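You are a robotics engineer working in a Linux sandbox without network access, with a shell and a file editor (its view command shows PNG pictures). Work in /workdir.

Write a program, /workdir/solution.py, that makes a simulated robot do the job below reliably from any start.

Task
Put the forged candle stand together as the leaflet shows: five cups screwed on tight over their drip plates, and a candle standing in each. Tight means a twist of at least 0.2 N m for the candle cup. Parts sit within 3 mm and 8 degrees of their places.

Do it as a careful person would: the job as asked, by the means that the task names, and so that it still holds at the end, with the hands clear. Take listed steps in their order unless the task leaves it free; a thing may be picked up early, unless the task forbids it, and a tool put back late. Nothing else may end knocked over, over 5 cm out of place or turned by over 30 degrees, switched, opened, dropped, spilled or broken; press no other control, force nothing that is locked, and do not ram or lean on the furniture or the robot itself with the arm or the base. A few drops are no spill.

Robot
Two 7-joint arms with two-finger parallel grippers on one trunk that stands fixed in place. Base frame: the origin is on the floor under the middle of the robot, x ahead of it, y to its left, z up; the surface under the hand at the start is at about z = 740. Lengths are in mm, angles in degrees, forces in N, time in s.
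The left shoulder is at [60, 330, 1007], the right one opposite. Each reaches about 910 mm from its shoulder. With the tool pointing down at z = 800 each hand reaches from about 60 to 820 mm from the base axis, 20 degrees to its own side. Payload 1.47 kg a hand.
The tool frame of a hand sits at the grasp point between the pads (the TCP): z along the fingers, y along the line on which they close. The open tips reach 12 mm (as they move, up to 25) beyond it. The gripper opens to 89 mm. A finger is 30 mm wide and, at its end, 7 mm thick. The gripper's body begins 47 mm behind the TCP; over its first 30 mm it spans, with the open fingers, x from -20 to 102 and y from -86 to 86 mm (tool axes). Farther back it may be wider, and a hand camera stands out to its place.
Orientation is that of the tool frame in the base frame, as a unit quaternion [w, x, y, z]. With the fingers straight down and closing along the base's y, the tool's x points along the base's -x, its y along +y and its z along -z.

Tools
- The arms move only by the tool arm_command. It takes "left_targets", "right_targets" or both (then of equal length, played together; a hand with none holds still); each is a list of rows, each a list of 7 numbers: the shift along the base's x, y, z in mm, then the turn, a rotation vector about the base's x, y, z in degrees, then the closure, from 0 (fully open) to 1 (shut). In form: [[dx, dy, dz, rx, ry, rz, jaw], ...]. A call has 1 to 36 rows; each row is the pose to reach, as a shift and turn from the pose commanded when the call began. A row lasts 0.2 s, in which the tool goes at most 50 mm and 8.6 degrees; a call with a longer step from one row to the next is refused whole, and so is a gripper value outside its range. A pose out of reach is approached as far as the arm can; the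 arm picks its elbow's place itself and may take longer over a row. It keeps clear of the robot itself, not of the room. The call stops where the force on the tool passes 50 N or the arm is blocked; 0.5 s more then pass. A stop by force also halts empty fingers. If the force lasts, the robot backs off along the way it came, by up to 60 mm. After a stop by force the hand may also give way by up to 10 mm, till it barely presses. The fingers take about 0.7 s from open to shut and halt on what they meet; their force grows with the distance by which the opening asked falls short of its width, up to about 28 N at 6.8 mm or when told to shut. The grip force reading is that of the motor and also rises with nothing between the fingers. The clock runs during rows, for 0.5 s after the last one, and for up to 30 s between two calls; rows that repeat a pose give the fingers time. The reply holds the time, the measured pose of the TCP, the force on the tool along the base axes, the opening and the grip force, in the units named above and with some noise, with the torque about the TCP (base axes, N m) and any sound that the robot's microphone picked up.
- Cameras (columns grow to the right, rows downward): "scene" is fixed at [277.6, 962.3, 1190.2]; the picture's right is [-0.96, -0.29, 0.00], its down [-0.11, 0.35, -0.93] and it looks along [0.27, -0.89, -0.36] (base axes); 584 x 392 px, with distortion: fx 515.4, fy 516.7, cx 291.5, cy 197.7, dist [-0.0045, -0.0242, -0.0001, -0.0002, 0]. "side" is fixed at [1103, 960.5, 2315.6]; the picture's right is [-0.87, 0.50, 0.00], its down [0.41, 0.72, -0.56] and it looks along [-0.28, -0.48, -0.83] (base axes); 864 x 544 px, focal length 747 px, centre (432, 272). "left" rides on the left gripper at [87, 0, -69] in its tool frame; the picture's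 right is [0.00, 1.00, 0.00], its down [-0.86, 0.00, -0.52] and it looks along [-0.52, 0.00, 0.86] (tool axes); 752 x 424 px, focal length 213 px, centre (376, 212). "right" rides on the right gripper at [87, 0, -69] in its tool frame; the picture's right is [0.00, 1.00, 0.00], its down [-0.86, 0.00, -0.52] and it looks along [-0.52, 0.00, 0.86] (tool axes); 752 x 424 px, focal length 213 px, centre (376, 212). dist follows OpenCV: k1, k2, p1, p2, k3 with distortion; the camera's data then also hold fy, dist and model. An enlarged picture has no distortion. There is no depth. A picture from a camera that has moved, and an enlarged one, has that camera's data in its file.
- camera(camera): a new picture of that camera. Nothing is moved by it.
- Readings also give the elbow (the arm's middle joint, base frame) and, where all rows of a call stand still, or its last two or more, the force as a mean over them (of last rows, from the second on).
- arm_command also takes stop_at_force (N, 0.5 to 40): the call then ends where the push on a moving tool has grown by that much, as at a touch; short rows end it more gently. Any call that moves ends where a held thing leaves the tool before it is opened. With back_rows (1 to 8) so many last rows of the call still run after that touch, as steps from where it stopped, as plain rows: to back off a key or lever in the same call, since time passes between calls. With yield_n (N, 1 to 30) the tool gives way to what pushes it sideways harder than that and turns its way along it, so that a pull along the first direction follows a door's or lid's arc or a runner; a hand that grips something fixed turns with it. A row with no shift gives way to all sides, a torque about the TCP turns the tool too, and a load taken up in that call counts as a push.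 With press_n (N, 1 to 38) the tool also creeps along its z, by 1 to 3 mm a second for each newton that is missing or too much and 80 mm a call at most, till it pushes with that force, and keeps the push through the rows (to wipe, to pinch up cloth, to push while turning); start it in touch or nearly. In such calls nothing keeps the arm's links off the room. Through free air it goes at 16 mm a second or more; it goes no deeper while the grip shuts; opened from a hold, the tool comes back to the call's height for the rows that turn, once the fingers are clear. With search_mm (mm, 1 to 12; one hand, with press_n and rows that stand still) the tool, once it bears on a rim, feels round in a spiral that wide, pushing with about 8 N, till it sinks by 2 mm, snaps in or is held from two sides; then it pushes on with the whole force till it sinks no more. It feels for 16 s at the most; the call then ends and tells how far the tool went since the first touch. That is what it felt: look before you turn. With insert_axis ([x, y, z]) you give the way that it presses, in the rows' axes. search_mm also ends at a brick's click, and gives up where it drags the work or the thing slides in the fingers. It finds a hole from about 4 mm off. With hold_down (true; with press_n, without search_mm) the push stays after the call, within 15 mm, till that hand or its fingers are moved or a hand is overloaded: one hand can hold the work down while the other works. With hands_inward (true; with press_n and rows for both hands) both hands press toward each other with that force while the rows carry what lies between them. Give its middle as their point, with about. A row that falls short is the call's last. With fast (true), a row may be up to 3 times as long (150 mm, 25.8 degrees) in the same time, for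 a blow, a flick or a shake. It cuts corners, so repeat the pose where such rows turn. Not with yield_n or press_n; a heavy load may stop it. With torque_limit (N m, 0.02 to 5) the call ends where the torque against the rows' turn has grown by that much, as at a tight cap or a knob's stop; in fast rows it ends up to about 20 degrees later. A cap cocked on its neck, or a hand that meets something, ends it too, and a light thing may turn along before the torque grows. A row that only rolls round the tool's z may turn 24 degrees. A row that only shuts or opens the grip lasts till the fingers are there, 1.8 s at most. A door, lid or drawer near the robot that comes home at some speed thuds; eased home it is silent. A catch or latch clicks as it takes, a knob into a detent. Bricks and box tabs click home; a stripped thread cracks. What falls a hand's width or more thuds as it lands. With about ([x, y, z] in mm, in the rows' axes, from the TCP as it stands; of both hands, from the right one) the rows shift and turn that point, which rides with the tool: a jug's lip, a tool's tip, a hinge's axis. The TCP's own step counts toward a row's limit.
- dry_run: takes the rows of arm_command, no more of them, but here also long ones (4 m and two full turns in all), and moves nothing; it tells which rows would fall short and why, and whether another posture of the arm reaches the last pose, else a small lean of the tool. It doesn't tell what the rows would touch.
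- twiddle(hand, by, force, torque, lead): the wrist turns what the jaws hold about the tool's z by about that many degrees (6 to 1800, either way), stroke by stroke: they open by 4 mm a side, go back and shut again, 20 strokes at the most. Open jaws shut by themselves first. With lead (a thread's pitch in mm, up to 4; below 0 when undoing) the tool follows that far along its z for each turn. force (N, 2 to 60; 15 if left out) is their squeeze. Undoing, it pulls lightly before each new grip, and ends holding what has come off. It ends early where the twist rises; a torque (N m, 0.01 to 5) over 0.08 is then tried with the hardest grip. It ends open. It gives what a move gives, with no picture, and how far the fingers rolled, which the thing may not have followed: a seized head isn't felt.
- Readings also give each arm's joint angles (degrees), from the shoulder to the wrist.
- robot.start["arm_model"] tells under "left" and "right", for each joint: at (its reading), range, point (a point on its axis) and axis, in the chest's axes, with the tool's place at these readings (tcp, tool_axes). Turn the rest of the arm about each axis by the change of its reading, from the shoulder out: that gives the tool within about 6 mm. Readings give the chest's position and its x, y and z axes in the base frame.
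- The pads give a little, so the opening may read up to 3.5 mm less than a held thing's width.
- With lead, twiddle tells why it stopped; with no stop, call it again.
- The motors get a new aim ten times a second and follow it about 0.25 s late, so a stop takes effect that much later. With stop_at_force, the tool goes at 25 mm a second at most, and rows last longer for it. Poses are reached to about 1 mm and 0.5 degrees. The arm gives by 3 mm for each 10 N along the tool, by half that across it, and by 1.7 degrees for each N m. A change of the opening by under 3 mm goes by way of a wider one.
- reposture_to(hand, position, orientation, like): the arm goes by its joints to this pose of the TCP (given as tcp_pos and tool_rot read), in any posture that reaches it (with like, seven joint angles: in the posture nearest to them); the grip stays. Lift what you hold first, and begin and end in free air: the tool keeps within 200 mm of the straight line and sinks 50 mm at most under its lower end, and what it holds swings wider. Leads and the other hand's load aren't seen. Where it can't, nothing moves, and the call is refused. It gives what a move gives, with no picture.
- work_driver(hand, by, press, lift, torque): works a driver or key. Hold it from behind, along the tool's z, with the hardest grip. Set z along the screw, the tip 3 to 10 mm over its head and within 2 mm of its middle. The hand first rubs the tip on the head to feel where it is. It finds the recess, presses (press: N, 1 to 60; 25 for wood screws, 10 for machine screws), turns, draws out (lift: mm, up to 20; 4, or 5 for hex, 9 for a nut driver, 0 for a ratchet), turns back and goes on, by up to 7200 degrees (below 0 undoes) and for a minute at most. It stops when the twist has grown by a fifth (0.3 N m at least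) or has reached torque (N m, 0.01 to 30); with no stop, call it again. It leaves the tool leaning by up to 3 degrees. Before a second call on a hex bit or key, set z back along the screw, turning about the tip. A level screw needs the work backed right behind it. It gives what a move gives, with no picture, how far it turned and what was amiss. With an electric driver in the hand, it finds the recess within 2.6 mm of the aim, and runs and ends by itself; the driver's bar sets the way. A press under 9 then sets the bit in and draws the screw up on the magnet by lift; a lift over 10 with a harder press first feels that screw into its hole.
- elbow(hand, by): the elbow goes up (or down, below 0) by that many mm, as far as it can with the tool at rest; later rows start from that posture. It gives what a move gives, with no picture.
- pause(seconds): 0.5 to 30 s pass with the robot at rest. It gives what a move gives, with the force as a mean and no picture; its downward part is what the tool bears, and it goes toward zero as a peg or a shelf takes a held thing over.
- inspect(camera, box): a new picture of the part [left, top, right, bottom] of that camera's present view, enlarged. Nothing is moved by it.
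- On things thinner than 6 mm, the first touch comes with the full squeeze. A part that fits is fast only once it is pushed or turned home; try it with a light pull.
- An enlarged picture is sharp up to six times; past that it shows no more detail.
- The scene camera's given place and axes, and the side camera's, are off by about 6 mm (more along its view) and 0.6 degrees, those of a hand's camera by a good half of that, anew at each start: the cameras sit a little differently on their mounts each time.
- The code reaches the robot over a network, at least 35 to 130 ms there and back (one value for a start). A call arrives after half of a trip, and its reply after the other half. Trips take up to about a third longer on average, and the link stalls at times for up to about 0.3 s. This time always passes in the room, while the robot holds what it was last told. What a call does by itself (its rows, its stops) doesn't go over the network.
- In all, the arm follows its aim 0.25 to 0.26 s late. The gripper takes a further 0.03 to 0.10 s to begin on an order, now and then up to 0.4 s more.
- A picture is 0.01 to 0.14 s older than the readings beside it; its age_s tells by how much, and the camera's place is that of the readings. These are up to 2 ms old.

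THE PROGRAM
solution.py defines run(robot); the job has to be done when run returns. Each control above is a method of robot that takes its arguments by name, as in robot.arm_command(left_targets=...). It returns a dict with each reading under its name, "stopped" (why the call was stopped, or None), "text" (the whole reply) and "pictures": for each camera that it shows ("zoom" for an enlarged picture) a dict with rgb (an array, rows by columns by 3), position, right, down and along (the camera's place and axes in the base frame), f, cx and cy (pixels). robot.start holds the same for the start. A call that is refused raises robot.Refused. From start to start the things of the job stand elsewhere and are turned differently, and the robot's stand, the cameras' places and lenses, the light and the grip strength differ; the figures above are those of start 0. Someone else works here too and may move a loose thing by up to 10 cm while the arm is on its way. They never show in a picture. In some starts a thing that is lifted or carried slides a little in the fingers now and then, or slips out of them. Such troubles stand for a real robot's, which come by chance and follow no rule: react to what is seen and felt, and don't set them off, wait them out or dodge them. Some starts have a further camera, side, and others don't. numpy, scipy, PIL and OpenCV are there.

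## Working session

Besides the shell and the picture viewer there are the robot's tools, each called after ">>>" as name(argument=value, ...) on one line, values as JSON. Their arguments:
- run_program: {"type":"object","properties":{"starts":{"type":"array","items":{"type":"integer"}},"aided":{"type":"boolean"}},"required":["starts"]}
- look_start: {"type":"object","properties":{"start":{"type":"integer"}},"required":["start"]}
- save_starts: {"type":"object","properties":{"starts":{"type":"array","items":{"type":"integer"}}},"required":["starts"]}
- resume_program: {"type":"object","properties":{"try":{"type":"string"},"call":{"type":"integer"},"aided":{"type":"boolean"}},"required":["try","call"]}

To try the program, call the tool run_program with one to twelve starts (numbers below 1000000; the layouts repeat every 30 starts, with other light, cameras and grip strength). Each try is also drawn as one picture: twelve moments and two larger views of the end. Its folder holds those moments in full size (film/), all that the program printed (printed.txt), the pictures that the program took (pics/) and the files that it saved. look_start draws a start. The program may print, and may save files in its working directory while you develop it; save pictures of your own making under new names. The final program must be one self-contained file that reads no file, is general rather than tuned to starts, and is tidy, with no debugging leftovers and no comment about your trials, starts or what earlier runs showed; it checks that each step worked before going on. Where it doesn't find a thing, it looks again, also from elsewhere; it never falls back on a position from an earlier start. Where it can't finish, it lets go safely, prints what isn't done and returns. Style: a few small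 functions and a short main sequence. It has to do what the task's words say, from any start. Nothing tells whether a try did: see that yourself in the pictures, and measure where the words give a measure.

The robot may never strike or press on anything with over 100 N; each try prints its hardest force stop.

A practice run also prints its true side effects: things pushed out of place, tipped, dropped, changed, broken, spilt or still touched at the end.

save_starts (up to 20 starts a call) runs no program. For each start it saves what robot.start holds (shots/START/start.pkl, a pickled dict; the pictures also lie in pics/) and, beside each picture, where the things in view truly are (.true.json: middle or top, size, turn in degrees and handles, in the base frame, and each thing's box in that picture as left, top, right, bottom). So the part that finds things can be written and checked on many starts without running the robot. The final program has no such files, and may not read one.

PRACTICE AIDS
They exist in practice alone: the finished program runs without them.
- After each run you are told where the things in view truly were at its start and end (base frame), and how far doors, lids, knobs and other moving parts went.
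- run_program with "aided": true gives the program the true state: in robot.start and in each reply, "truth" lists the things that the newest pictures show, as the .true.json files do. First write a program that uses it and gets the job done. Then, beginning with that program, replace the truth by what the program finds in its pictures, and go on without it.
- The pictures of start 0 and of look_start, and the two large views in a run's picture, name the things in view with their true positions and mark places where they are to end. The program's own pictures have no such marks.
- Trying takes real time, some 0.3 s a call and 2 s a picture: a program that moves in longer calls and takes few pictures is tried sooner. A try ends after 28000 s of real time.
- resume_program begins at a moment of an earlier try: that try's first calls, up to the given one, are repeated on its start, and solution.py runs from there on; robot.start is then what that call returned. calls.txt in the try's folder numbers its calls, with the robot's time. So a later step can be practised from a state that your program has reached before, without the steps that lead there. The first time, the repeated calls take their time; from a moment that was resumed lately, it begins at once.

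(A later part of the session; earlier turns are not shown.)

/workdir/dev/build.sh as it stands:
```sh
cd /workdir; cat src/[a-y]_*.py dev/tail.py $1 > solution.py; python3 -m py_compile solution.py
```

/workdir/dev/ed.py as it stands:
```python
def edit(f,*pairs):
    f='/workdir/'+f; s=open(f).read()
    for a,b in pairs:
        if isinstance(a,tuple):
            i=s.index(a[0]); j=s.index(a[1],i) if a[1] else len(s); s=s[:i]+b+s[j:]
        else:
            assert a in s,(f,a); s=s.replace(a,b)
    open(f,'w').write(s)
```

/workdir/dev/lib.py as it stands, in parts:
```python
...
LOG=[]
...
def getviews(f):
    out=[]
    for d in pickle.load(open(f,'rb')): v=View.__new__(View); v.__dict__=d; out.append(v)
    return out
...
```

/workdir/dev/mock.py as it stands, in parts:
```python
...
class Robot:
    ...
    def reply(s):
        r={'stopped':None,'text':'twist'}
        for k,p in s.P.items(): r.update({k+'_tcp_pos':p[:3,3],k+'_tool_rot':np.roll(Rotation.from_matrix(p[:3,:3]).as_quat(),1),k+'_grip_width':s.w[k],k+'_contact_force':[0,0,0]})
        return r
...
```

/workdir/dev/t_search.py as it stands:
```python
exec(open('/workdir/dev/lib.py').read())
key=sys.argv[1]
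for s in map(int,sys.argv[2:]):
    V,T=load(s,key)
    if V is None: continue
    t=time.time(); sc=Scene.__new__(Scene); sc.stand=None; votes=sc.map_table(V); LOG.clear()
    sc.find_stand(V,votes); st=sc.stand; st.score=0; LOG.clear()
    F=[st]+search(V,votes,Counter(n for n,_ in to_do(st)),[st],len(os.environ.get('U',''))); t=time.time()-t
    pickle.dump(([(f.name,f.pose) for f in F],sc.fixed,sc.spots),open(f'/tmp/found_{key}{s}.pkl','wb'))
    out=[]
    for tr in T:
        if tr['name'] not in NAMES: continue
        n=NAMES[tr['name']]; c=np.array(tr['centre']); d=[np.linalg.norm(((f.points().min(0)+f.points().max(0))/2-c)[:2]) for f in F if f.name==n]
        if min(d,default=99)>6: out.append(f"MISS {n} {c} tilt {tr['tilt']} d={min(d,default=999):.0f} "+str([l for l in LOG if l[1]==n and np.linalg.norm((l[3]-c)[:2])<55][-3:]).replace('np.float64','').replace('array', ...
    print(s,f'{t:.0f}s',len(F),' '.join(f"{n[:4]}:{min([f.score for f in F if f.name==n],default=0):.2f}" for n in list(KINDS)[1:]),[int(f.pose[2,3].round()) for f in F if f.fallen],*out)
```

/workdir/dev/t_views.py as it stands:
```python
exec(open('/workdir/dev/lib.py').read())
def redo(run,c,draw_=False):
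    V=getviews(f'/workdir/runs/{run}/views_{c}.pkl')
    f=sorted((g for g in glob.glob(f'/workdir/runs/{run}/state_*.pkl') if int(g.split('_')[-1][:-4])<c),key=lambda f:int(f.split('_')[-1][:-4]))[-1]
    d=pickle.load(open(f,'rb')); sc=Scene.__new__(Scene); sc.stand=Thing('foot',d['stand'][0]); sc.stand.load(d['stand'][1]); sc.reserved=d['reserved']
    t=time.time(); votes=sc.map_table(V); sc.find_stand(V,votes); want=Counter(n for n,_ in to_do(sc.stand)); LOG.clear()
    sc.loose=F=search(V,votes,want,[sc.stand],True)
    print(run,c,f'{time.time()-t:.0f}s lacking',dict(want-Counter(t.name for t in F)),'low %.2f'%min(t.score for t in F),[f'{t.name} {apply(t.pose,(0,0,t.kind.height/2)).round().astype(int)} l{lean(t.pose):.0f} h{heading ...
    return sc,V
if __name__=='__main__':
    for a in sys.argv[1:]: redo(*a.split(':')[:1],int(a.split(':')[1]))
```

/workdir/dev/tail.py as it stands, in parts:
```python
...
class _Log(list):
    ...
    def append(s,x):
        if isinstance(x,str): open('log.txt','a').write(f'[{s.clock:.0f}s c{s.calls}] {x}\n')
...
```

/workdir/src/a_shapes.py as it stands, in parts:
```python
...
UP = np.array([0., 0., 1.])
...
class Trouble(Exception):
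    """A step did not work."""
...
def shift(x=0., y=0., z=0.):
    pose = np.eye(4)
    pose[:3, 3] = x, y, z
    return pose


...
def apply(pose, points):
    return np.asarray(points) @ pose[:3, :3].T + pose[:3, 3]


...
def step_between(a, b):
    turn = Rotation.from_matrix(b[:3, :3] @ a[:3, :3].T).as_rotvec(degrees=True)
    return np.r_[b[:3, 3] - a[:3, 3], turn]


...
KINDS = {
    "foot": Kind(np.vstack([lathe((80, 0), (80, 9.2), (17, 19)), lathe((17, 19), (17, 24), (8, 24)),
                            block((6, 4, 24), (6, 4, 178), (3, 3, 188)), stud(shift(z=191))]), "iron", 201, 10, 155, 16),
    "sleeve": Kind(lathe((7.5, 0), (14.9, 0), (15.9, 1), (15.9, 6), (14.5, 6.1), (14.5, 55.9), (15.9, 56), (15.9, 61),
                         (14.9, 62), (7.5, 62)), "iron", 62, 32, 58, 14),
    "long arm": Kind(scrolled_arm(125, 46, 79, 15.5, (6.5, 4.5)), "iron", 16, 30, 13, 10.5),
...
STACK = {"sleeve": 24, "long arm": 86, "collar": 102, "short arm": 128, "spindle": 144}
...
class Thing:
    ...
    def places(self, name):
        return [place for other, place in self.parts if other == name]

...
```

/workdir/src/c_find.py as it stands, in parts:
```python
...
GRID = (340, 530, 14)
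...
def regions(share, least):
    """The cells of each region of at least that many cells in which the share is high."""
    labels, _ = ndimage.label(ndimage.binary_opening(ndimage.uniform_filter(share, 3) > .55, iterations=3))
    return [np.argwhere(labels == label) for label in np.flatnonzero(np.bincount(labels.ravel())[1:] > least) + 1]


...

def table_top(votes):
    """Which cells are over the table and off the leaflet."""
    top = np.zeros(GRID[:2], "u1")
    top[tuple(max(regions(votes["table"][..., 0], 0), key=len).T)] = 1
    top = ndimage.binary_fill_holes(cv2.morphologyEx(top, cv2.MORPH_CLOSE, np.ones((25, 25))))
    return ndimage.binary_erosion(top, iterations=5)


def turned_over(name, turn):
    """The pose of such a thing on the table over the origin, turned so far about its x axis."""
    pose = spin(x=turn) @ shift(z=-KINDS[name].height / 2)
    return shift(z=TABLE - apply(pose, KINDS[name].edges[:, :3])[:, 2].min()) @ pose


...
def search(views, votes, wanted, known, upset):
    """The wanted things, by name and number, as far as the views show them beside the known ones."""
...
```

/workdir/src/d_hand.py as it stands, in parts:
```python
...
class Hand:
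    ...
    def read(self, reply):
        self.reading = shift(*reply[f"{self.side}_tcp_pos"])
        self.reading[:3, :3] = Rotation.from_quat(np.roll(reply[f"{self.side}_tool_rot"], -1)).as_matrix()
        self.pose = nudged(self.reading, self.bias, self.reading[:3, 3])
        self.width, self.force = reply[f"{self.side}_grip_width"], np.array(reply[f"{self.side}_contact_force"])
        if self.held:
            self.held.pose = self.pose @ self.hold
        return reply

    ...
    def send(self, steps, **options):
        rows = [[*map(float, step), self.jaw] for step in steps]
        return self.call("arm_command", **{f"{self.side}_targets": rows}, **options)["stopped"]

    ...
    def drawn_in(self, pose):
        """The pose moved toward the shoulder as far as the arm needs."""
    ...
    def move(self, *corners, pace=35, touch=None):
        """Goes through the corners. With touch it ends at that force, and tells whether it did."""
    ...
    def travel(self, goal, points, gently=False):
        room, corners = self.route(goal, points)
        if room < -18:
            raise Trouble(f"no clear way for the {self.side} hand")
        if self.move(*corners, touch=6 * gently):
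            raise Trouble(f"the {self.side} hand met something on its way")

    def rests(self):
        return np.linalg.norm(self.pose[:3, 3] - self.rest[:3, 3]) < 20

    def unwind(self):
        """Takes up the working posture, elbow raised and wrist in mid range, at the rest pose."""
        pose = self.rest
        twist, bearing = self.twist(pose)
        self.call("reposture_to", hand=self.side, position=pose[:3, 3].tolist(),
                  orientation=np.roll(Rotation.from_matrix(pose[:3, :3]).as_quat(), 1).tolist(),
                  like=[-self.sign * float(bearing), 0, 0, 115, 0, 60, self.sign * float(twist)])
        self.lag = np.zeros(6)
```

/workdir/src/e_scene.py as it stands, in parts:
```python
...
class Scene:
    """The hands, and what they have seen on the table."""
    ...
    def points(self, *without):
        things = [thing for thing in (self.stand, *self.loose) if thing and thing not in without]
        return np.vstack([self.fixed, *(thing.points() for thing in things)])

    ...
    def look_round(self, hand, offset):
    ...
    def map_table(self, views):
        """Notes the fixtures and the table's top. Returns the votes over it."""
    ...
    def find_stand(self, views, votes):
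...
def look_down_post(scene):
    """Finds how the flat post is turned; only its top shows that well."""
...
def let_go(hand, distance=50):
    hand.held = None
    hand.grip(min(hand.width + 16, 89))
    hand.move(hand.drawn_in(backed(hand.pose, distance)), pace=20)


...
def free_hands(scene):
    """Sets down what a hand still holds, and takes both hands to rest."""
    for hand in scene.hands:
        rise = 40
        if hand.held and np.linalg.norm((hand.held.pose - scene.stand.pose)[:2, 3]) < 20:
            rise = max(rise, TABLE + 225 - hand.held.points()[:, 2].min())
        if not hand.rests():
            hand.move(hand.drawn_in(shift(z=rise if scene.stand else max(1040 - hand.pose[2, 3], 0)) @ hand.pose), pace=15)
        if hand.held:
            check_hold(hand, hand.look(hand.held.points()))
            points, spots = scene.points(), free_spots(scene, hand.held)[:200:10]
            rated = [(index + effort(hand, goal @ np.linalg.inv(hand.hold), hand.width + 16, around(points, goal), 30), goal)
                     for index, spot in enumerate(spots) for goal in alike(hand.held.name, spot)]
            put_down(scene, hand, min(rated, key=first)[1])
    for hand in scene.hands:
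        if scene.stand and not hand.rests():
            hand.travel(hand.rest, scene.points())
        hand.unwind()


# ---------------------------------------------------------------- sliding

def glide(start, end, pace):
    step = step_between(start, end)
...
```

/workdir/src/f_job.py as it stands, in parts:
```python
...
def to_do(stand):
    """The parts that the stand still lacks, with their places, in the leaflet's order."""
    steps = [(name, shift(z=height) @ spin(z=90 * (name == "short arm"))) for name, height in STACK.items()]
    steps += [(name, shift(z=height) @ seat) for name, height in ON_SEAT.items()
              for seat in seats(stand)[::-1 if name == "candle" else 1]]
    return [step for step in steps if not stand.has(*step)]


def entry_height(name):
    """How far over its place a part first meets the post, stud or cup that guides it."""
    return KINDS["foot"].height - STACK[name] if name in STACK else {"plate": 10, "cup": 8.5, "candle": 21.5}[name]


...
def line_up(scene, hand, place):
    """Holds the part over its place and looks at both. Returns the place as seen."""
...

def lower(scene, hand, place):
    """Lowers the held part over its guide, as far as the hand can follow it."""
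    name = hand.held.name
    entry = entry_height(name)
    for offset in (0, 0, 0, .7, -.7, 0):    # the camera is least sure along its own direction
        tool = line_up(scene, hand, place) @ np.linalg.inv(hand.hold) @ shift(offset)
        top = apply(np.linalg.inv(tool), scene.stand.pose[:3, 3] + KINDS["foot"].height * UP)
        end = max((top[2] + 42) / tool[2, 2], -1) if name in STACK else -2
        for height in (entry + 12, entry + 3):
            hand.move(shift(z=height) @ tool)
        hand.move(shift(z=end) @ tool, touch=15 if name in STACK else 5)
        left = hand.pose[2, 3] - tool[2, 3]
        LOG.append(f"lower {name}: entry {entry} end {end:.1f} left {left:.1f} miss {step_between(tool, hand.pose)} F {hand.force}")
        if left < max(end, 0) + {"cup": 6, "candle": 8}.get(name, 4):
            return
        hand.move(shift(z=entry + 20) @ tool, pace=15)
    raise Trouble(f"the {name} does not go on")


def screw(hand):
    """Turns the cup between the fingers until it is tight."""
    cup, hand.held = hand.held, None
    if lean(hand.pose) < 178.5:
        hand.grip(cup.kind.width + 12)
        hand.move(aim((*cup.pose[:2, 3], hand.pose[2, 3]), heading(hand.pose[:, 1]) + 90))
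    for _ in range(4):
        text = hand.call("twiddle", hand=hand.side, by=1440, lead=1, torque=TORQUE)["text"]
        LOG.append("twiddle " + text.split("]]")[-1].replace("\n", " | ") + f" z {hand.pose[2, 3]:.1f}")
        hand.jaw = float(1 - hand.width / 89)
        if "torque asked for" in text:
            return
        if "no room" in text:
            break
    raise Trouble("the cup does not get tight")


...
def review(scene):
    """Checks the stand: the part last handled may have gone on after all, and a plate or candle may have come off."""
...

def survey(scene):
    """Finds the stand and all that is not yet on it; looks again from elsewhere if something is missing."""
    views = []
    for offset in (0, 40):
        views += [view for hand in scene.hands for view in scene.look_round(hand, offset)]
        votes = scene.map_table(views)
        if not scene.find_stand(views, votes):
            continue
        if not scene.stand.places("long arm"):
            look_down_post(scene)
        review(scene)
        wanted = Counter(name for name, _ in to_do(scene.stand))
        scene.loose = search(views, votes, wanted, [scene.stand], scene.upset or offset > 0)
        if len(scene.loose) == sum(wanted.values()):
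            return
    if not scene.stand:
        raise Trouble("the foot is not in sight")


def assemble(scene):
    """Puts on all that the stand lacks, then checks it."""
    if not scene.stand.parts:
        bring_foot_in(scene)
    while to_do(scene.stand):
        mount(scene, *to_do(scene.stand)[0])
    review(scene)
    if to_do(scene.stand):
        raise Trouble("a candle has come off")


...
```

```bash
cd /workdir && python3 - <<'E'
exec(open('dev/ed.py').read())
edit('src/c_find.py',
(('def table_top','def turned_over'),'''def table_top(votes):
    """Which cells are over the table and off the leaflet."""
    top = np.zeros(GRID[:2], "u1")
    cv2.fillConvexPoly(top, cv2.convexHull(max(regions(votes["table"][..., 0], 0), key=len)[:, ::-1].astype("i4")), 1)
    top = cv2.erode(top, np.ones((11, 11)), borderValue=0)
    for cells in regions(votes["white"][..., 0], 2500):
        cv2.fillConvexPoly(top, cv2.convexHull(cells[:, ::-1].astype("i4")), 0)
    return top > 0


'''))
edit('src/d_hand.py',
('''        if self.held:
            self.held.pose''','''        self.roll = self.sign * reply[f"{self.side}_joint angles"][6]
        if self.held:
            self.held.pose'''),
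('''            raise Trouble(f"the {self.side} hand met something on its way")
''','''            raise Trouble(f"the {self.side} hand met something on its way")
        if abs(step_between(self.drawn_in(goal), self.pose)).max() > 12:
            raise Trouble(f"the {self.side} hand falls short")

    def roll_back(self):
        """Rolls the upright tool until the last joint is in mid range."""
        self.send([(0, 0, 0, 0, 0, -self.roll * part) for part in np.arange(1, 10) / 9])
'''),
('''    def unwind(self):
        """Takes up the working posture, elbow raised and wrist in mid range, at the rest pose."""
        pose = self.rest
''','''    def unwind(self, pose):
        """Takes up the working posture, elbow raised and wrist in mid range, at the pose."""
'''))
edit('src/e_scene.py',
('''            hand.travel(hand.rest, scene.points())
        hand.unwind()
''','''            try:
                hand.travel(hand.rest, scene.points())
            except Trouble:                 # wound up: go by the joints, high over everything
                hand.move(hand.drawn_in(shift(z=max(1150 - hand.pose[2, 3], 0)) @ hand.pose))
                hand.unwind(shift(z=90) @ hand.rest)
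        hand.unwind(hand.rest)
'''))
edit('src/f_job.py',
(('def lower','def screw'),'''def lower(scene, hand, place):
    """Lowers the held part over its guide, as far as the hand can follow it."""
    name = hand.held.name
    entry = entry_height(name)
    for offset in (0, 0, 0, .7, -.7, 0):    # the camera is least sure along its own direction
        tool = line_up(scene, hand, place) @ np.linalg.inv(hand.hold) @ shift(offset)
        top = apply(np.linalg.inv(tool), scene.stand.pose[:3, 3] + KINDS["foot"].height * UP)
        end = max((top[2] + 42) / tool[2, 2], -1) if name in STACK else -2
        for height in (entry + 12, entry + 3):
            hand.move(shift(z=height) @ tool)
        for _ in range(4):
            hand.move(shift(z=end) @ tool, touch=15 if name in STACK else 5)
            x, y, left = step_between(tool, hand.pose)[:3]
            LOG.append(f"lower {name}: entry {entry} end {end:.1f} left {left:.1f} miss {step_between(tool, hand.pose)} F {hand.force}")
            if left < max(end, 0) + {"cup": 6, "candle": 8}.get(name, 4):
                return
            if name not in STACK or left > entry - 8:
                break
            tool = shift(*(x, y) + hand.force[:2] / 4) @ tool       # caught on the post, whose push shows the way
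            hand.move(shift(z=left + 4) @ tool)
        hand.move(shift(z=entry + 20) @ tool, pace=15)
    raise Trouble(f"the {name} does not go on")


'''),
('''        if "torque asked for" in text:
            return
        if "no room" in text:
            break
    raise Trouble("the cup does not get tight")
''','''        if "torque asked for" in text or "no room" in text:
            break
    let_go(hand, 40)
    hand.roll_back()
    if "torque asked for" not in text:
        raise Trouble("the cup does not get tight")
'''),
('''    """Turns the cup between the fingers until it is tight."""''','''    """Turns the cup between the fingers until it is tight, and lets go."""'''),
('''        screw(hand)
    let_go(hand, 40)
    if not''','''        screw(hand)
    else:
        let_go(hand, 40)
    if not'''),
('''        screw(hand)
        let_go(hand, 40)
    scene.pending''','''        screw(hand)
    scene.pending'''),
(('def survey','def assemble'),'''def survey(scene):
    """Finds the stand and all that is not yet on it; looks again from elsewhere if something is missing."""
    views, seen = [], False
    for offset in (0, 40):
        views += [view for hand in scene.hands for view in scene.look_round(hand, offset)]
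        votes = scene.map_table(views)
        seen = scene.find_stand(views, votes)
        if seen:
            if not scene.stand.places("long arm"):
                look_down_post(scene)
            review(scene)
            wanted = Counter(name for name, _ in to_do(scene.stand))
            scene.loose = search(views, votes, wanted, [scene.stand], scene.upset or offset > 0)
            if len(scene.loose) == sum(wanted.values()):
                break
    if not seen:
        raise Trouble("the foot is not in sight")


'''))
E
python3 dev/t_views.py 027_start13:238 027_start12:$(ls runs/027_start12/views_* | sed 's/.*_//;s/.pkl//' | sort -n | sed -n 2p) 2>&1 | cut -c1-300 & 
cd /workdir; python3 - <<'E'
exec(open('/workdir/dev/lib.py').read())
V=getviews('runs/027_start9/views_70.pkl'); sc=Scene.__new__(Scene); sc.stand=None; votes=sc.map_table(V); print(sc.find_stand(V,votes),sc.stand.pose[:3,3],LOG)
E
wait; grep -A14 "TROUBLE the cup" runs/027_start12/log.txt | cut -c1-220
```

```text
True [835.37 -46.29 740.  ] ['stand 0.73']
027_start13 238 36s lacking {} low 0.94 ['candle [558 403 792] l1 h106 0.95']
027_start12 342 37s lacking {} low 0.94 []
[806s c307] TROUBLE the cup left the fingers
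[806s c307] free_hands  cpu 69
[807s c308] NOTE stopped in row 3 (right hand): the held thing left the tool; the commanded pose is now the measured one
[807s c308] TROUBLE stopped in row 3 (right hand): the held thing left the tool; the commanded pose is now the measured one
[807s c308] free_hands  cpu 69
[866s c342] stand 0.67
[888s c345]   fit#66 confirm 0.93 at [479.9  34.  872.7] moved [ 0.5 -1.   0.7 -0.2  0.3  0. ]
[888s c345] confirm plate: score 0.93 off [ 0.5 -1.   0.7 -0.2  0.3  0. ]
[892s c347]   fit#67 confirm 0.91 at [ 281.2 -115.8  872.7] moved [ 0.6  0.8  0.7  0.1  0.  -0. ]
[892s c347] confirm plate: score 0.91 off [ 0.6  0.8  0.7  0.1  0.  -0. ]
[892s c347] found 7 of 7 lacking {} lowest candle [436 103 745] 0 0.94; candle [362 314 745] 0 0.96
[892s c347] mount cup cpu 102
[892s c347] take cup right [ 800.1 -155.7  783.1] yaw 150 tilt 35
[914s c351]   fit#68 sight 1.08 at [ 803.6 -158.2  740. ] moved [-0.  -0.5  0.   0.   0.   0. ]
[920s c355] put_down cup at [658. -54. 740.]
```

```bash
cd /workdir && sh dev/build.sh && (python3 dev/t_search.py a 1 2 5 8 2>&1 | cut -c1-200 | head)
```

```text
1 12s 21 slee:1.47 long:1.01 coll:1.19 shor:1.06 spin:1.03 plat:1.29 cup:1.29 cand:0.93 []
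2 12s 21 slee:1.37 long:1.04 coll:1.39 shor:1.02 spin:1.16 plat:1.32 cup:1.27 cand:1.24 []
5 15s 21 slee:1.58 long:1.12 coll:1.43 shor:1.15 spin:1.30 plat:1.41 cup:1.34 cand:1.03 []
8 14s 21 slee:1.45 long:1.08 coll:1.41 shor:1.05 spin:1.16 plat:1.32 cup:1.25 cand:1.12 []
```

>>> run_program(starts=[15,16,17,18,19,20,21,22,23], aided=true)

```text
start 15: the program ran to its end; ended at 1629 s after 610 calls; force stops 0; side effects: none; picture: runs/028_start15/film.png
truly, at the start (base frame, mm): candle stand foot middle [680.0, -9.0, 840.0], turned 71.0 degrees; twisted sleeve middle [559.0, 189.0, 771.0], turned -98.0 degrees; long scrolled arm middle [718.0, 352.0, 768.0], turned 12.0 degrees; brass collar middle [747.0, 186.0, 753.0], turned 94.0 degrees; short scrolled arm middle [707.0, 485.0, 765.0], turned -170.0 degrees; bright spindle middle [889.0, 151.0, 763.0], turned -25.0 degrees; drip plate middle [718.0, -180.0, 760.0], turned -94.0 degrees; candle middle [485.0, 383.0, 791.0], turned -102.0 degrees; drip plate middle [712.0, -269.0, 760.0], turned -94.0 degrees; candle middle [473.0, 328.0, 791.0], turned -102.0 degrees; drip plate middle [706.0, -359.0, 760.0], turned -94.0 degrees; candle middle [462.0, 273.0, 791.0], turned -102.0 degrees; drip plate middle [794.0, -230.0, 760.0], turned -94.0 degrees; candle middle [451.0, 218.0, 791.0], turned -102.0 degrees; drip plate middle [788.0, -320.0, 760.0], turned -94.0 degrees; candle middle [440.0, 164.0, 791.0], turned -102.0 degrees
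truly, at the end (base frame, mm): candle stand foot middle [381.0, -40.0, 840.0], turned 70.0 degrees; twisted sleeve middle [381.0, -40.0, 795.0], turned -143.0 degrees; long scrolled arm middle [381.0, -40.0, 854.0], turned -110.0 degrees; brass collar middle [381.0, -40.0, 855.0], turned 48.0 degrees; short scrolled arm middle [381.0, -40.0, 893.0], turned 160.0 degrees; bright spindle middle [381.0, -40.0, 907.0], turned -59.0 degrees; drip plate middle [381.0, -40.0, 934.0], turned -69.0 degrees; candle middle [485.0, 383.0, 791.0], turned -102.0 degrees; drip plate middle [297.0, -9.0, 912.0], turned -66.0 degrees; candle middle [473.0, 328.0, 791.0], turned -102.0 degrees; drip plate middle [422.0, 78.0, 876.0], turned -35.0 degrees; candle middle [462.0, 273.0, 791.0], turned -102.0 degrees; drip plate middle [463.0, -69.0, 912.0], turned -80.0 degrees; candle middle [451.0, 218.0, 791.0], turned -102.0 degrees; drip plate middle [338.0, -157.0, 876.0], turned 145.0 degrees; candle middle [440.0, 164.0, 791.0], turned -102.0 degrees
Trouble: the cup left the fingers
Trouble: no hand can take the cup
Trouble: no hand can take the cup
Trouble: no hand can take the cup
Trouble: no hand can take the cup
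Trouble: no hand can take the cup
Trouble: no hand can take the cup
Trouble: no hand can take the cup
Not done: cup, candle, candle, candle, candle, candle

start 16: the program ran to its end; ended at 662 s after 256 calls; force stops 0; side effects: none; picture: runs/028_start16/film.png
truly, at the start (base frame, mm): candle stand foot middle [502.0, 154.0, 840.0], turned -175.0 degrees; twisted sleeve middle [572.0, -26.0, 771.0], turned -172.0 degrees; long scrolled arm middle [705.0, 429.0, 768.0], turned 88.0 degrees; brass collar middle [678.0, 203.0, 753.0], turned 124.0 degrees; short scrolled arm middle [819.0, 201.0, 765.0], turned -97.0 degrees; bright spindle middle [545.0, 393.0, 763.0], turned 78.0 degrees; drip plate middle [655.0, -50.0, 760.0], turned -90.0 degrees; candle middle [470.0, 533.0, 791.0], turned -89.0 degrees; drip plate middle [655.0, -140.0, 760.0], turned -90.0 degrees; candle middle [470.0, 477.0, 791.0], turned -89.0 degrees; drip plate middle [655.0, -230.0, 760.0], turned -90.0 degrees; candle middle [471.0, 421.0, 791.0], turned -89.0 degrees; drip plate middle [735.0, -95.0, 760.0], turned -90.0 degrees; candle middle [472.0, 365.0, 791.0], turned -89.0 degrees; drip plate middle [735.0, -185.0, 760.0], turned -90.0 degrees; candle middle [472.0, 309.0, 791.0], turned -89.0 degrees
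truly, at the end (base frame, mm): candle stand foot middle [303.0, 10.0, 840.0], turned 179.0 degrees; twisted sleeve middle [493.0, 137.0, 771.0], turned -158.0 degrees; long scrolled arm middle [705.0, 429.0, 768.0], turned 88.0 degrees; brass collar middle [678.0, 203.0, 753.0], turned 124.0 degrees; short scrolled arm middle [819.0, 201.0, 765.0], turned -97.0 degrees; bright spindle middle [545.0, 393.0, 763.0], turned 78.0 degrees; drip plate middle [655.0, -50.0, 760.0], turned -90.0 degrees; candle middle [470.0, 533.0, 791.0], turned -89.0 degrees; drip plate middle [655.0, -140.0, 760.0], turned -90.0 degrees; candle middle [470.0, 477.0, 791.0], turned -89.0 degrees; drip plate middle [655.0, -230.0, 760.0], turned -90.0 degrees; candle middle [471.0, 421.0, 791.0], turned -89.0 degrees; drip plate middle [735.0, -95.0, 760.0], turned -90.0 degrees; candle middle [472.0, 365.0, 791.0], turned -89.0 degrees; drip plate middle [735.0, -185.0, 760.0], turned -90.0 degrees; candle middle [472.0, 309.0, 791.0], turned -89.0 degrees
Trouble: the stand is not where it was
Trouble: no way to slide the foot within reach
Trouble: no way to slide the foot within reach
Trouble: no way to slide the foot within reach
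Trouble: no way to slide the foot within reach
Trouble: no way to slide the foot within reach
Not done: sleeve, long arm, collar, short arm, spindle, plate, plate, plate, plate, plate, cup, cup, cup, cup, cup, candle, candle, candle, candle, candle

start 17: the program ran to its end; ended at 1410 s after 604 calls; force stops 0; side effects: none; picture: runs/028_start17/film.png
truly, at the start (base frame, mm): candle stand foot middle [622.0, 75.0, 840.0], turned -87.0 degrees; twisted sleeve middle [672.0, -122.0, 771.0], turned 87.0 degrees; long scrolled arm middle [905.0, 206.0, 768.0], turned 57.0 degrees; brass collar middle [754.0, 229.0, 753.0], turned 79.0 degrees; short scrolled arm middle [658.0, 372.0, 765.0], turned -9.0 degrees; bright spindle middle [784.0, 296.0, 763.0], turned -21.0 degrees; drip plate middle [700.0, -183.0, 760.0], turned -99.0 degrees; candle middle [422.0, 352.0, 791.0], turned -73.0 degrees; drip plate middle [686.0, -272.0, 760.0], turned -99.0 degrees; candle middle [438.0, 298.0, 791.0], turned -73.0 degrees; drip plate middle [672.0, -361.0, 760.0], turned -99.0 degrees; candle middle [455.0, 245.0, 791.0], turned -73.0 degrees; drip plate middle [772.0, -240.0, 760.0], turned -99.0 degrees; candle middle [471.0, 191.0, 791.0], turned -73.0 degrees; drip plate middle [758.0, -329.0, 760.0], turned -99.0 degrees; candle middle [487.0, 137.0, 791.0], turned -73.0 degrees
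truly, at the end (base frame, mm): candle stand foot middle [441.0, -60.0, 840.0], turned -86.0 degrees; twisted sleeve middle [441.0, -59.0, 795.0], turned 110.0 degrees; long scrolled arm middle [441.0, -60.0, 854.0], turned -86.0 degrees; brass collar middle [441.0, -60.0, 855.0], turned 43.0 degrees; short scrolled arm middle [441.0, -60.0, 893.0], turned 4.0 degrees; bright spindle middle [441.0, -59.0, 907.0], turned -62.0 degrees; drip plate middle [441.0, -59.0, 934.0], turned -80.0 degrees; candle middle [422.0, 352.0, 791.0], turned -73.0 degrees; drip plate middle [528.0, -54.0, 912.0], turned -64.0 degrees; candle middle [438.0, 298.0, 791.0], turned -73.0 degrees; drip plate middle [354.0, -65.0, 912.0], turned -56.0 degrees; candle middle [455.0, 245.0, 791.0], turned -73.0 degrees; drip plate middle [679.0, -227.0, 752.0], turned -67.0 degrees; candle middle [471.0, 191.0, 791.0], turned -73.0 degrees; drip plate middle [449.0, -184.0, 876.0], turned -21.0 degrees; candle middle [487.0, 137.0, 791.0], turned -73.0 degrees
Trouble: the long arm left the fingers
Trouble: the plate left the fingers
Trouble: no hand can take the plate
Trouble: no hand can take the plate
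Trouble: no hand can take the plate
Trouble: no hand can take the plate
Trouble: no hand can take the plate
Trouble: no hand can take the plate
Trouble: no hand can take the plate
Not done: plate, cup, cup, cup, cup, cup, candle, candle, candle, candle, candle

start 18: the program ran to its end; ended at 1258 s after 470 calls; force stops 0; side effects: none; picture: runs/028_start18/film.png
truly, at the start (base frame, mm): candle stand foot middle [686.0, 176.0, 840.0], turned -80.0 degrees; twisted sleeve middle [670.0, 339.0, 771.0], turned 64.0 degrees; long scrolled arm middle [807.0, 431.0, 768.0], turned -63.0 degrees; brass collar middle [694.0, 470.0, 753.0], turned -17.0 degrees; short scrolled arm middle [451.0, 489.0, 765.0], turned -100.0 degrees; bright spindle middle [484.0, 216.0, 763.0], turned 46.0 degrees; drip plate middle [697.0, 34.0, 760.0], turned -116.0 degrees; candle middle [571.0, 567.0, 791.0], turned -88.0 degrees; drip plate middle [658.0, -47.0, 760.0], turned -116.0 degrees; candle middle [572.0, 511.0, 791.0], turned -88.0 degrees; drip plate middle [619.0, -128.0, 760.0], turned -116.0 degrees; candle middle [574.0, 455.0, 791.0], turned -88.0 degrees; drip plate middle [750.0, -42.0, 760.0], turned -116.0 degrees; candle middle [575.0, 399.0, 791.0], turned -88.0 degrees; drip plate middle [710.0, -123.0, 760.0], turned -116.0 degrees; candle middle [577.0, 343.0, 791.0], turned -88.0 degrees
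truly, at the end (base frame, mm): candle stand foot middle [381.0, 21.0, 840.0], turned -110.0 degrees; twisted sleeve middle [381.0, 20.0, 795.0], turned 9.0 degrees; long scrolled arm middle [381.0, 20.0, 854.0], turned -110.0 degrees; brass collar middle [381.0, 21.0, 855.0], turned -89.0 degrees; short scrolled arm middle [381.0, 21.0, 893.0], turned 160.0 degrees; bright spindle middle [381.0, 21.0, 907.0], turned 8.0 degrees; drip plate middle [300.0, 51.0, 912.0], turned -141.0 degrees; candle middle [382.0, 20.0, 990.0], turned -169.0 degrees; drip plate middle [463.0, -9.0, 912.0], turned -136.0 degrees; candle middle [464.0, -9.0, 968.0], turned -169.0 degrees; drip plate middle [382.0, 21.0, 934.0], turned -81.0 degrees; candle middle [299.0, 51.0, 968.0], turned 174.0 degrees; drip plate middle [424.0, 137.0, 876.0], turned -80.0 degrees; candle middle [337.0, -97.0, 932.0], turned 161.0 degrees; drip plate middle [337.0, -96.0, 876.0], turned -95.0 degrees; candle middle [425.0, 137.0, 932.0], turned -65.0 degrees
The candle stand is together.

start 19: the program ran to its end; ended at 1409 s after 536 calls; force stops 0; side effects: none; picture: runs/028_start19/film.png
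truly, at the start (base frame, mm): candle stand foot middle [739.0, -21.0, 840.0], turned -79.0 degrees; twisted sleeve middle [511.0, 47.0, 771.0], turned 26.0 degrees; long scrolled arm middle [850.0, 117.0, 768.0], turned -179.0 degrees; brass collar middle [731.0, 219.0, 753.0], turned -8.0 degrees; short scrolled arm middle [768.0, 439.0, 765.0], turned 62.0 degrees; bright spindle middle [640.0, 513.0, 763.0], turned 54.0 degrees; drip plate middle [684.0, -189.0, 760.0], turned -88.0 degrees; candle middle [585.0, 365.0, 791.0], turned -120.0 degrees; drip plate middle [687.0, -279.0, 760.0], turned -88.0 degrees; candle middle [557.0, 316.0, 791.0], turned -120.0 degrees; drip plate middle [690.0, -369.0, 760.0], turned -88.0 degrees; candle middle [529.0, 268.0, 791.0], turned -120.0 degrees; drip plate middle [765.0, -231.0, 760.0], turned -88.0 degrees; candle middle [502.0, 219.0, 791.0], turned -120.0 degrees; drip plate middle [768.0, -321.0, 760.0], turned -88.0 degrees; candle middle [474.0, 170.0, 791.0], turned -120.0 degrees
truly, at the end (base frame, mm): candle stand foot middle [382.0, 41.0, 840.0], turned -80.0 degrees; twisted sleeve middle [382.0, 42.0, 795.0], turned 15.0 degrees; long scrolled arm middle [382.0, 41.0, 854.0], turned 101.0 degrees; brass collar middle [382.0, 41.0, 855.0], turned -34.0 degrees; short scrolled arm middle [383.0, 41.0, 893.0], turned 11.0 degrees; bright spindle middle [383.0, 40.0, 907.0], turned 11.0 degrees; drip plate middle [383.0, 40.0, 934.0], turned -49.0 degrees; candle middle [383.0, 41.0, 990.0], turned -155.0 degrees; drip plate middle [469.0, 57.0, 912.0], turned -49.0 degrees; candle middle [469.0, 57.0, 968.0], turned -169.0 degrees; drip plate middle [408.0, -81.0, 876.0], turned -35.0 degrees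; candle middle [297.0, 25.0, 968.0], turned 176.0 degrees; drip plate middle [297.0, 24.0, 912.0], turned -61.0 degrees; candle middle [407.0, -82.0, 932.0], turned -124.0 degrees; drip plate middle [357.0, 164.0, 876.0], turned -34.0 degrees; candle middle [357.0, 164.0, 932.0], turned -140.0 degrees
Trouble: the foot left the fingers
Trouble: the long arm is not where it was
The candle stand is together.

start 20: the program ran to its end; ended at 1523 s after 643 calls; force stops 0; side effects: none; picture: runs/028_start20/film.png
truly, at the start (base frame, mm): candle stand foot middle [801.0, 124.0, 840.0], turned -81.0 degrees; twisted sleeve middle [436.0, 87.0, 771.0], turned -52.0 degrees; long scrolled arm middle [938.0, 307.0, 768.0], turned 158.0 degrees; brass collar middle [381.0, 131.0, 753.0], turned -93.0 degrees; short scrolled arm middle [617.0, 364.0, 765.0], turned 80.0 degrees; bright spindle middle [670.0, 197.0, 763.0], turned -62.0 degrees; drip plate middle [735.0, -182.0, 760.0], turned -128.0 degrees; candle middle [517.0, 415.0, 791.0], turned -91.0 degrees; drip plate middle [679.0, -253.0, 760.0], turned -128.0 degrees; candle middle [515.0, 359.0, 791.0], turned -91.0 degrees; drip plate middle [624.0, -324.0, 760.0], turned -128.0 degrees; candle middle [514.0, 303.0, 791.0], turned -91.0 degrees; drip plate middle [770.0, -267.0, 760.0], turned -128.0 degrees; candle middle [513.0, 247.0, 791.0], turned -91.0 degrees; drip plate middle [714.0, -338.0, 760.0], turned -128.0 degrees; candle middle [512.0, 191.0, 791.0], turned -91.0 degrees
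truly, at the end (base frame, mm): candle stand foot middle [381.0, -38.0, 840.0], turned -48.0 degrees; twisted sleeve middle [381.0, -38.0, 795.0], turned -51.0 degrees; long scrolled arm middle [381.0, -38.0, 854.0], turned 132.0 degrees; brass collar middle [381.0, -38.0, 855.0], turned -108.0 degrees; short scrolled arm middle [381.0, -38.0, 893.0], turned -138.0 degrees; bright spindle middle [381.0, -38.0, 907.0], turned -95.0 degrees; drip plate middle [446.0, 21.0, 912.0], turned -95.0 degrees; candle middle [517.0, 415.0, 791.0], turned -91.0 degrees; drip plate middle [381.0, -38.0, 934.0], turned -94.0 degrees; candle middle [515.0, 359.0, 791.0], turned -91.0 degrees; drip plate middle [315.0, -96.0, 912.0], turned -75.0 degrees; candle middle [514.0, 303.0, 791.0], turned -91.0 degrees; drip plate middle [262.0, -12.0, 744.0], turned 26.0 degrees; candle middle [513.0, 247.0, 791.0], turned -91.0 degrees; drip plate middle [464.0, -130.0, 876.0], turned -138.0 degrees; candle middle [512.0, 191.0, 791.0], turned -91.0 degrees
Trouble: the foot left the fingers
Trouble: the plate left the fingers
Trouble: the plate left the fingers
Trouble: the plate does not sit on its place
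Trouble: no hand can take the plate
Trouble: no hand can take the plate
Trouble: no hand can take the plate
Trouble: no hand can take the plate
Trouble: no hand can take the plate
Not done: plate, cup, cup, cup, cup, cup, candle, candle, candle, candle, candle

start 21: the program ran to its end; ended at 1999 s after 929 calls; force stops 0; side effects: none; picture: runs/028_start21/film.png
truly, at the start (base frame, mm): candle stand foot middle [628.0, 19.0, 840.0], turned 163.0 degrees; twisted sleeve middle [783.0, 186.0, 771.0], turned -150.0 degrees; long scrolled arm middle [890.0, 301.0, 768.0], turned 109.0 degrees; brass collar middle [483.0, 58.0, 753.0], turned 7.0 degrees; short scrolled arm middle [673.0, 396.0, 765.0], turned 80.0 degrees; bright spindle middle [832.0, 95.0, 763.0], turned -169.0 degrees; drip plate middle [656.0, -156.0, 760.0], turned -92.0 degrees; candle middle [473.0, 398.0, 791.0], turned -84.0 degrees; drip plate middle [652.0, -246.0, 760.0], turned -92.0 degrees; candle middle [479.0, 342.0, 791.0], turned -84.0 degrees; drip plate middle [648.0, -336.0, 760.0], turned -92.0 degrees; candle middle [485.0, 286.0, 791.0], turned -84.0 degrees; drip plate middle [734.0, -204.0, 760.0], turned -92.0 degrees; candle middle [491.0, 231.0, 791.0], turned -84.0 degrees; drip plate middle [730.0, -294.0, 760.0], turned -92.0 degrees; candle middle [498.0, 175.0, 791.0], turned -84.0 degrees
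truly, at the end (base frame, mm): candle stand foot middle [378.0, 62.0, 840.0], turned 163.0 degrees; twisted sleeve middle [377.0, 60.0, 795.0], turned -176.0 degrees; long scrolled arm middle [378.0, 62.0, 854.0], turned 163.0 degrees; brass collar middle [379.0, 62.0, 855.0], turned -2.0 degrees; short scrolled arm middle [378.0, 62.0, 893.0], turned -107.0 degrees; bright spindle middle [379.0, 62.0, 907.0], turned 163.0 degrees; drip plate middle [379.0, 62.0, 934.0], turned -50.0 degrees; candle middle [473.0, 398.0, 791.0], turned -84.0 degrees; drip plate middle [404.0, 145.0, 912.0], turned -50.0 degrees; candle middle [479.0, 342.0, 791.0], turned -84.0 degrees; drip plate middle [497.0, 25.0, 876.0], turned -62.0 degrees; candle middle [485.0, 286.0, 791.0], turned -84.0 degrees; drip plate middle [353.0, -22.0, 912.0], turned -110.0 degrees; candle middle [491.0, 231.0, 791.0], turned -84.0 degrees; drip plate middle [259.0, 98.0, 876.0], turned -124.0 degrees; candle middle [498.0, 175.0, 791.0], turned -84.0 degrees
Trouble: no hand can take the cup
Trouble: no hand can take the cup
Trouble: no hand can take the cup
Trouble: no hand can take the cup
Trouble: no hand can take the cup
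Trouble: no hand can take the cup
Trouble: no hand can take the cup
Not done: cup, candle, candle, candle, candle, candle

start 22: the program ran to its end; ended at 1097 s after 435 calls; force stops 0; side effects: none; picture: runs/028_start22/film.png
truly, at the start (base frame, mm): candle stand foot middle [628.0, 50.0, 840.0], turned 137.0 degrees; twisted sleeve middle [586.0, 528.0, 771.0], turned -46.0 degrees; long scrolled arm middle [748.0, 352.0, 768.0], turned -91.0 degrees; brass collar middle [909.0, 209.0, 753.0], turned 146.0 degrees; short scrolled arm middle [692.0, 327.0, 765.0], turned -87.0 degrees; bright spindle middle [403.0, 348.0, 763.0], turned 38.0 degrees; drip plate middle [610.0, -115.0, 760.0], turned -92.0 degrees; candle middle [584.0, 445.0, 791.0], turned -106.0 degrees; drip plate middle [606.0, -205.0, 760.0], turned -92.0 degrees; candle middle [569.0, 391.0, 791.0], turned -106.0 degrees; drip plate middle [603.0, -295.0, 760.0], turned -92.0 degrees; candle middle [554.0, 337.0, 791.0], turned -106.0 degrees; drip plate middle [688.0, -164.0, 760.0], turned -92.0 degrees; candle middle [538.0, 283.0, 791.0], turned -106.0 degrees; drip plate middle [684.0, -254.0, 760.0], turned -92.0 degrees; candle middle [523.0, 230.0, 791.0], turned -106.0 degrees
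truly, at the end (base frame, mm): candle stand foot middle [378.0, -20.0, 840.0], turned 137.0 degrees; twisted sleeve middle [378.0, -20.0, 795.0], turned -133.0 degrees; long scrolled arm middle [377.0, -21.0, 854.0], turned -43.0 degrees; brass collar middle [377.0, -20.0, 855.0], turned 88.0 degrees; short scrolled arm middle [378.0, -20.0, 893.0], turned -134.0 degrees; bright spindle middle [377.0, -20.0, 907.0], turned 1.0 degrees; drip plate middle [377.0, -20.0, 934.0], turned -90.0 degrees; candle middle [378.0, -20.0, 990.0], turned -164.0 degrees; drip plate middle [438.0, 43.0, 912.0], turned -61.0 degrees; candle middle [438.0, 43.0, 968.0], turned -180.0 degrees; drip plate middle [318.0, -84.0, 912.0], turned -43.0 degrees; candle middle [317.0, -84.0, 968.0], turned 165.0 degrees; drip plate middle [468.0, -107.0, 876.0], turned -106.0 degrees; candle middle [468.0, -107.0, 932.0], turned -178.0 degrees; drip plate middle [288.0, 65.0, 876.0], turned 1.0 degrees; candle middle [287.0, 65.0, 932.0], turned -180.0 degrees
The candle stand is together.

start 23: the program ran to its end; ended at 1121 s after 419 calls; force stops 0; side effects: none; picture: runs/028_start23/film.png
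truly, at the start (base frame, mm): candle stand foot middle [510.0, -155.0, 840.0], turned -12.0 degrees; twisted sleeve middle [759.0, 232.0, 771.0], turned 68.0 degrees; long scrolled arm middle [873.0, -12.0, 768.0], turned -154.0 degrees; brass collar middle [418.0, 349.0, 753.0], turned 135.0 degrees; short scrolled arm middle [687.0, 235.0, 765.0], turned 89.0 degrees; bright spindle middle [705.0, 7.0, 763.0], turned -116.0 degrees; drip plate middle [655.0, -283.0, 760.0], turned -81.0 degrees; candle middle [470.0, 261.0, 791.0], turned -117.0 degrees; drip plate middle [669.0, -372.0, 760.0], turned -81.0 degrees; candle middle [444.0, 211.0, 791.0], turned -117.0 degrees; drip plate middle [683.0, -461.0, 760.0], turned -81.0 degrees; candle middle [419.0, 161.0, 791.0], turned -117.0 degrees; drip plate middle [741.0, -316.0, 760.0], turned -81.0 degrees; candle middle [393.0, 112.0, 791.0], turned -117.0 degrees; drip plate middle [755.0, -404.0, 760.0], turned -81.0 degrees; candle middle [367.0, 62.0, 791.0], turned -117.0 degrees
truly, at the end (base frame, mm): candle stand foot middle [444.0, -46.0, 840.0], turned -11.0 degrees; twisted sleeve middle [443.0, -47.0, 795.0], turned 49.0 degrees; long scrolled arm middle [443.0, -46.0, 854.0], turned 168.0 degrees; brass collar middle [443.0, -47.0, 855.0], turned 92.0 degrees; short scrolled arm middle [444.0, -46.0, 893.0], turned 78.0 degrees; bright spindle middle [443.0, -46.0, 907.0], turned -133.0 degrees; drip plate middle [444.0, -46.0, 934.0], turned -55.0 degrees; candle middle [443.0, -46.0, 990.0], turned -145.0 degrees; drip plate middle [425.0, -132.0, 912.0], turned -41.0 degrees; candle middle [461.0, 40.0, 968.0], turned -129.0 degrees; drip plate middle [322.0, -21.0, 876.0], turned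 -33.0 degrees; candle middle [426.0, -132.0, 968.0], turned -145.0 degrees; drip plate middle [462.0, 39.0, 912.0], turned -86.0 degrees; candle middle [566.0, -72.0, 932.0], turned -100.0 degrees; drip plate middle [565.0, -72.0, 876.0], turned -101.0 degrees; candle middle [321.0, -20.0, 932.0], turned -115.0 degrees
The candle stand is together.
```

```bash
cd /workdir && python3 dev/sum.py 028_start15 028_start16 028_start17 028_start19 028_start20 028_start21 | cut -c1-200 | awk '{k=$0; sub(/^ *\[[^]]*\] /,"",k); k=substr(k,1,28); if (/^##/) delete n; if (n[k]++<2) print}' | grep -v "] lower" | head -60
```

```text
## 028_start15 [1629s c610] end cpu 367 rss 319
   [486s c258] TROUBLE the cup left the fingers
   [583s c307] found 10 of 10 lacking {} lowest cup [ 506 -115 754] 91 1.13*; candle [439 163 745] 0 0.80
   [1025s c383] TROUBLE no hand can take the cup
   [1110s c421] found 6 of 6 lacking {} lowest cup [ 506 -115 754] 91 1.12*; candle [438 163 745] 0 0.72
   [1110s c421] TROUBLE no hand can take the cup
   [1208s c458] found 6 of 6 lacking {} lowest cup [ 507 -114 753] 89 1.11*; candle [438 163 745] 0 0.72
   low: look_ 1.13#7foot sight 0.71#20shor check 0.53#21shor line_ 0.69#18coll confi 0.05#51cup turns 1101 1065 1098 1106
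## 028_start16 [662s c256] end cpu 384 rss 300
   [134s c59] TROUBLE the stand is not where it was
   [237s c108] TROUBLE no way to slide the foot within reach
   [332s c144] TROUBLE no way to slide the foot within reach
   low: look_ 1.25#11slee sight 0.86#4slee check 0.83#7slee line_ 0.07#6slee find_ 0.40#10slee confi 0.17#12slee turns
## 028_start17 [1410s c604] end cpu 493 rss 308
   [75s c37] found 20 of 20 lacking {} lowest candle [421 351 745] 0 0.73; candle [438 298 745] 0 0.86
   [235s c112] TROUBLE the long arm left the fingers
   [311s c153] found 19 of 19 lacking {} lowest candle [421 351 745] 0 0.81; candle [438 298 745] 0 0.86
   [545s c279] TROUBLE the plate left the fingers
   [638s c324] found 12 of 12 lacking {} lowest plate [ 678 -227 748] 2 1.29*; candle [421 351 745] 0 0.80
   [689s c341] TROUBLE no hand can take the plate
   [781s c384] found 11 of 11 lacking {} lowest plate [ 678 -228 748] 3 1.27*; candle [421 351 745] 0 0.76
   [781s c384] TROUBLE no hand can take the plate
   [900s c427] found 11 of 11 lacking {} lowest plate [ 678 -227 747] 1 1.27*; candle [421 351 745] 0 0.77Traceback (most recent call last):
  File "/workdir/dev/sum.py", line 15, in <module>
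    if bad or m and (m[1]!=m[2] or float(l.split()[-1])<.9) or any(k in l for k in('TROUBLE','CRASH','NOTE')) and (shown:=shown+1)<14: print('  ',re.sub(r' +',' ',l)[:330 if 'CRASH' in l else 170])
                                   ~~~~~^^^^^^^^^^^^^^^
ValueError: could not convert string to float: '1.26*'
```

```bash
cd /workdir && for s in 15 17 20 21; do echo == $s; grep -E "found|TROUBLE" runs/028_start$s/log.txt | cut -c1-190 | head -7; done; echo == 16; grep -B14 -m1 TROUBLE runs/028_start16/log.txt | cut -c1-140
```

```text
== 15
[75s c37] found 20 of 20 lacking {} lowest candle [485 382 745] 0 0.87; candle [462 273 745] 0 0.94
[486s c258] TROUBLE the cup left the fingers
[583s c307] found 10 of 10 lacking {} lowest cup [ 506 -115  754] 91 1.13*; candle [439 163 745] 0 0.80
[1025s c383] TROUBLE no hand can take the cup
[1110s c421] found 6 of 6 lacking {} lowest cup [ 506 -115  754] 91 1.12*; candle [438 163 745] 0 0.72
[1110s c421] TROUBLE no hand can take the cup
[1208s c458] found 6 of 6 lacking {} lowest cup [ 507 -114  753] 89 1.11*; candle [438 163 745] 0 0.72
== 17
[75s c37] found 20 of 20 lacking {} lowest candle [421 351 745] 0 0.73; candle [438 298 745] 0 0.86
[235s c112] TROUBLE the long arm left the fingers
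[311s c153] found 19 of 19 lacking {} lowest candle [421 351 745] 0 0.81; candle [438 298 745] 0 0.86
[545s c279] TROUBLE the plate left the fingers
[638s c324] found 12 of 12 lacking {} lowest plate [ 678 -227  748] 2 1.29*; candle [421 351 745] 0 0.80
[689s c341] TROUBLE no hand can take the plate
[781s c384] found 11 of 11 lacking {} lowest plate [ 678 -228  748] 3 1.27*; candle [421 351 745] 0 0.76
== 20
[104s c38] found 20 of 20 lacking {} lowest candle [513 192 745] 0 1.00; short arm [617 364 740] 0 1.03
[214s c78] TROUBLE the foot left the fingers
[282s c116] found 20 of 20 lacking {} lowest candle [514 191 745] 2 1.05*; candle [516 415 745] 0 0.92
[601s c276] TROUBLE the plate left the fingers
[690s c319] found 13 of 13 lacking {} lowest candle [516 415 746] 1 0.92*; candle [515 305 746] 1 1.06*; plate [ 567 -280  739] 2 1.48*
[769s c358] TROUBLE the plate left the fingers
[858s c400] found 11 of 11 lacking {} lowest candle [513 191 746] 1 1.10*; candle [517 415 745] 0 1.06
== 21
[77s c37] found 20 of 20 lacking {} lowest candle [473 398 745] 0 0.88; short arm [672 396 740] 0 0.99
[1007s c382] TROUBLE no hand can take the cup
[1090s c420] found 6 of 6 lacking {} lowest candle [473 398 745] 0 0.89; candle [485 286 745] 0 0.96
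[1173s c473] TROUBLE no hand can take the cup
[1257s c510] found 6 of 6 lacking {} lowest candle [495 232 746] 3 0.99*; candle [473 398 745] 0 0.90
[1341s c562] TROUBLE no hand can take the cup
[1426s c599] found 6 of 6 lacking {} lowest candle [494 231 747] 2 0.95*; candle [472 398 745] 0 0.87
== 16
[76s c37]   fit#0 look_down_post 1.34 at [501.4 154.1 740. ] moved [-0.4 -0.6  0.   0.   0.   0. ]
[76s c37]   turned 1.08 yaw 4.6
[76s c37] found 20 of 20 lacking {} lowest candle [469 533 745] 0 0.92; candle [470 421 745] 0 0.93
[76s c37] bring_foot_in  cpu 25
[76s c37] take foot right [502.1 146.  859.6] yaw 95 tilt 55
[94s c40]   fit#1 sight 1.06 at [501.4 154.2 740. ] moved [-0.1  0.1  0.   0.   0.   0. ]
[107s c48]   fit#2 sight 1.06 at [378.4 -36.5 740. ] moved [-0.6 -0.3  0.   0.   0.   0. ]
[112s c50]   fit#3 look_down_post 1.26 at [373.8 -33.8 740. ] moved [-4.5  2.7  0.   0.   0.   0. ]
[112s c50]   turned 0.83 yaw 5.1
[112s c50] mount sleeve cpu 30
[112s c50] take sleeve right [571.4 -25.5 808.5] yaw 30 tilt 0
[125s c53]   fit#4 sight 0.86 at [570.8 -25.9 740. ] moved [-0.6 -0.4  0.   0.   0.   0. ]
[134s c59]   fit#5 check_hold 0.84 at [373.8 -34.  969.9] moved [-0.1 -0.5  2.9 -0.4 -0.2  0.1]
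[134s c59]   fit#6 line_up 0.07 at [375.5 -33.6 740. ] moved [1.6 0.4 0.  0.  0.  0. ]
[134s c59] TROUBLE the stand is not where it was
```

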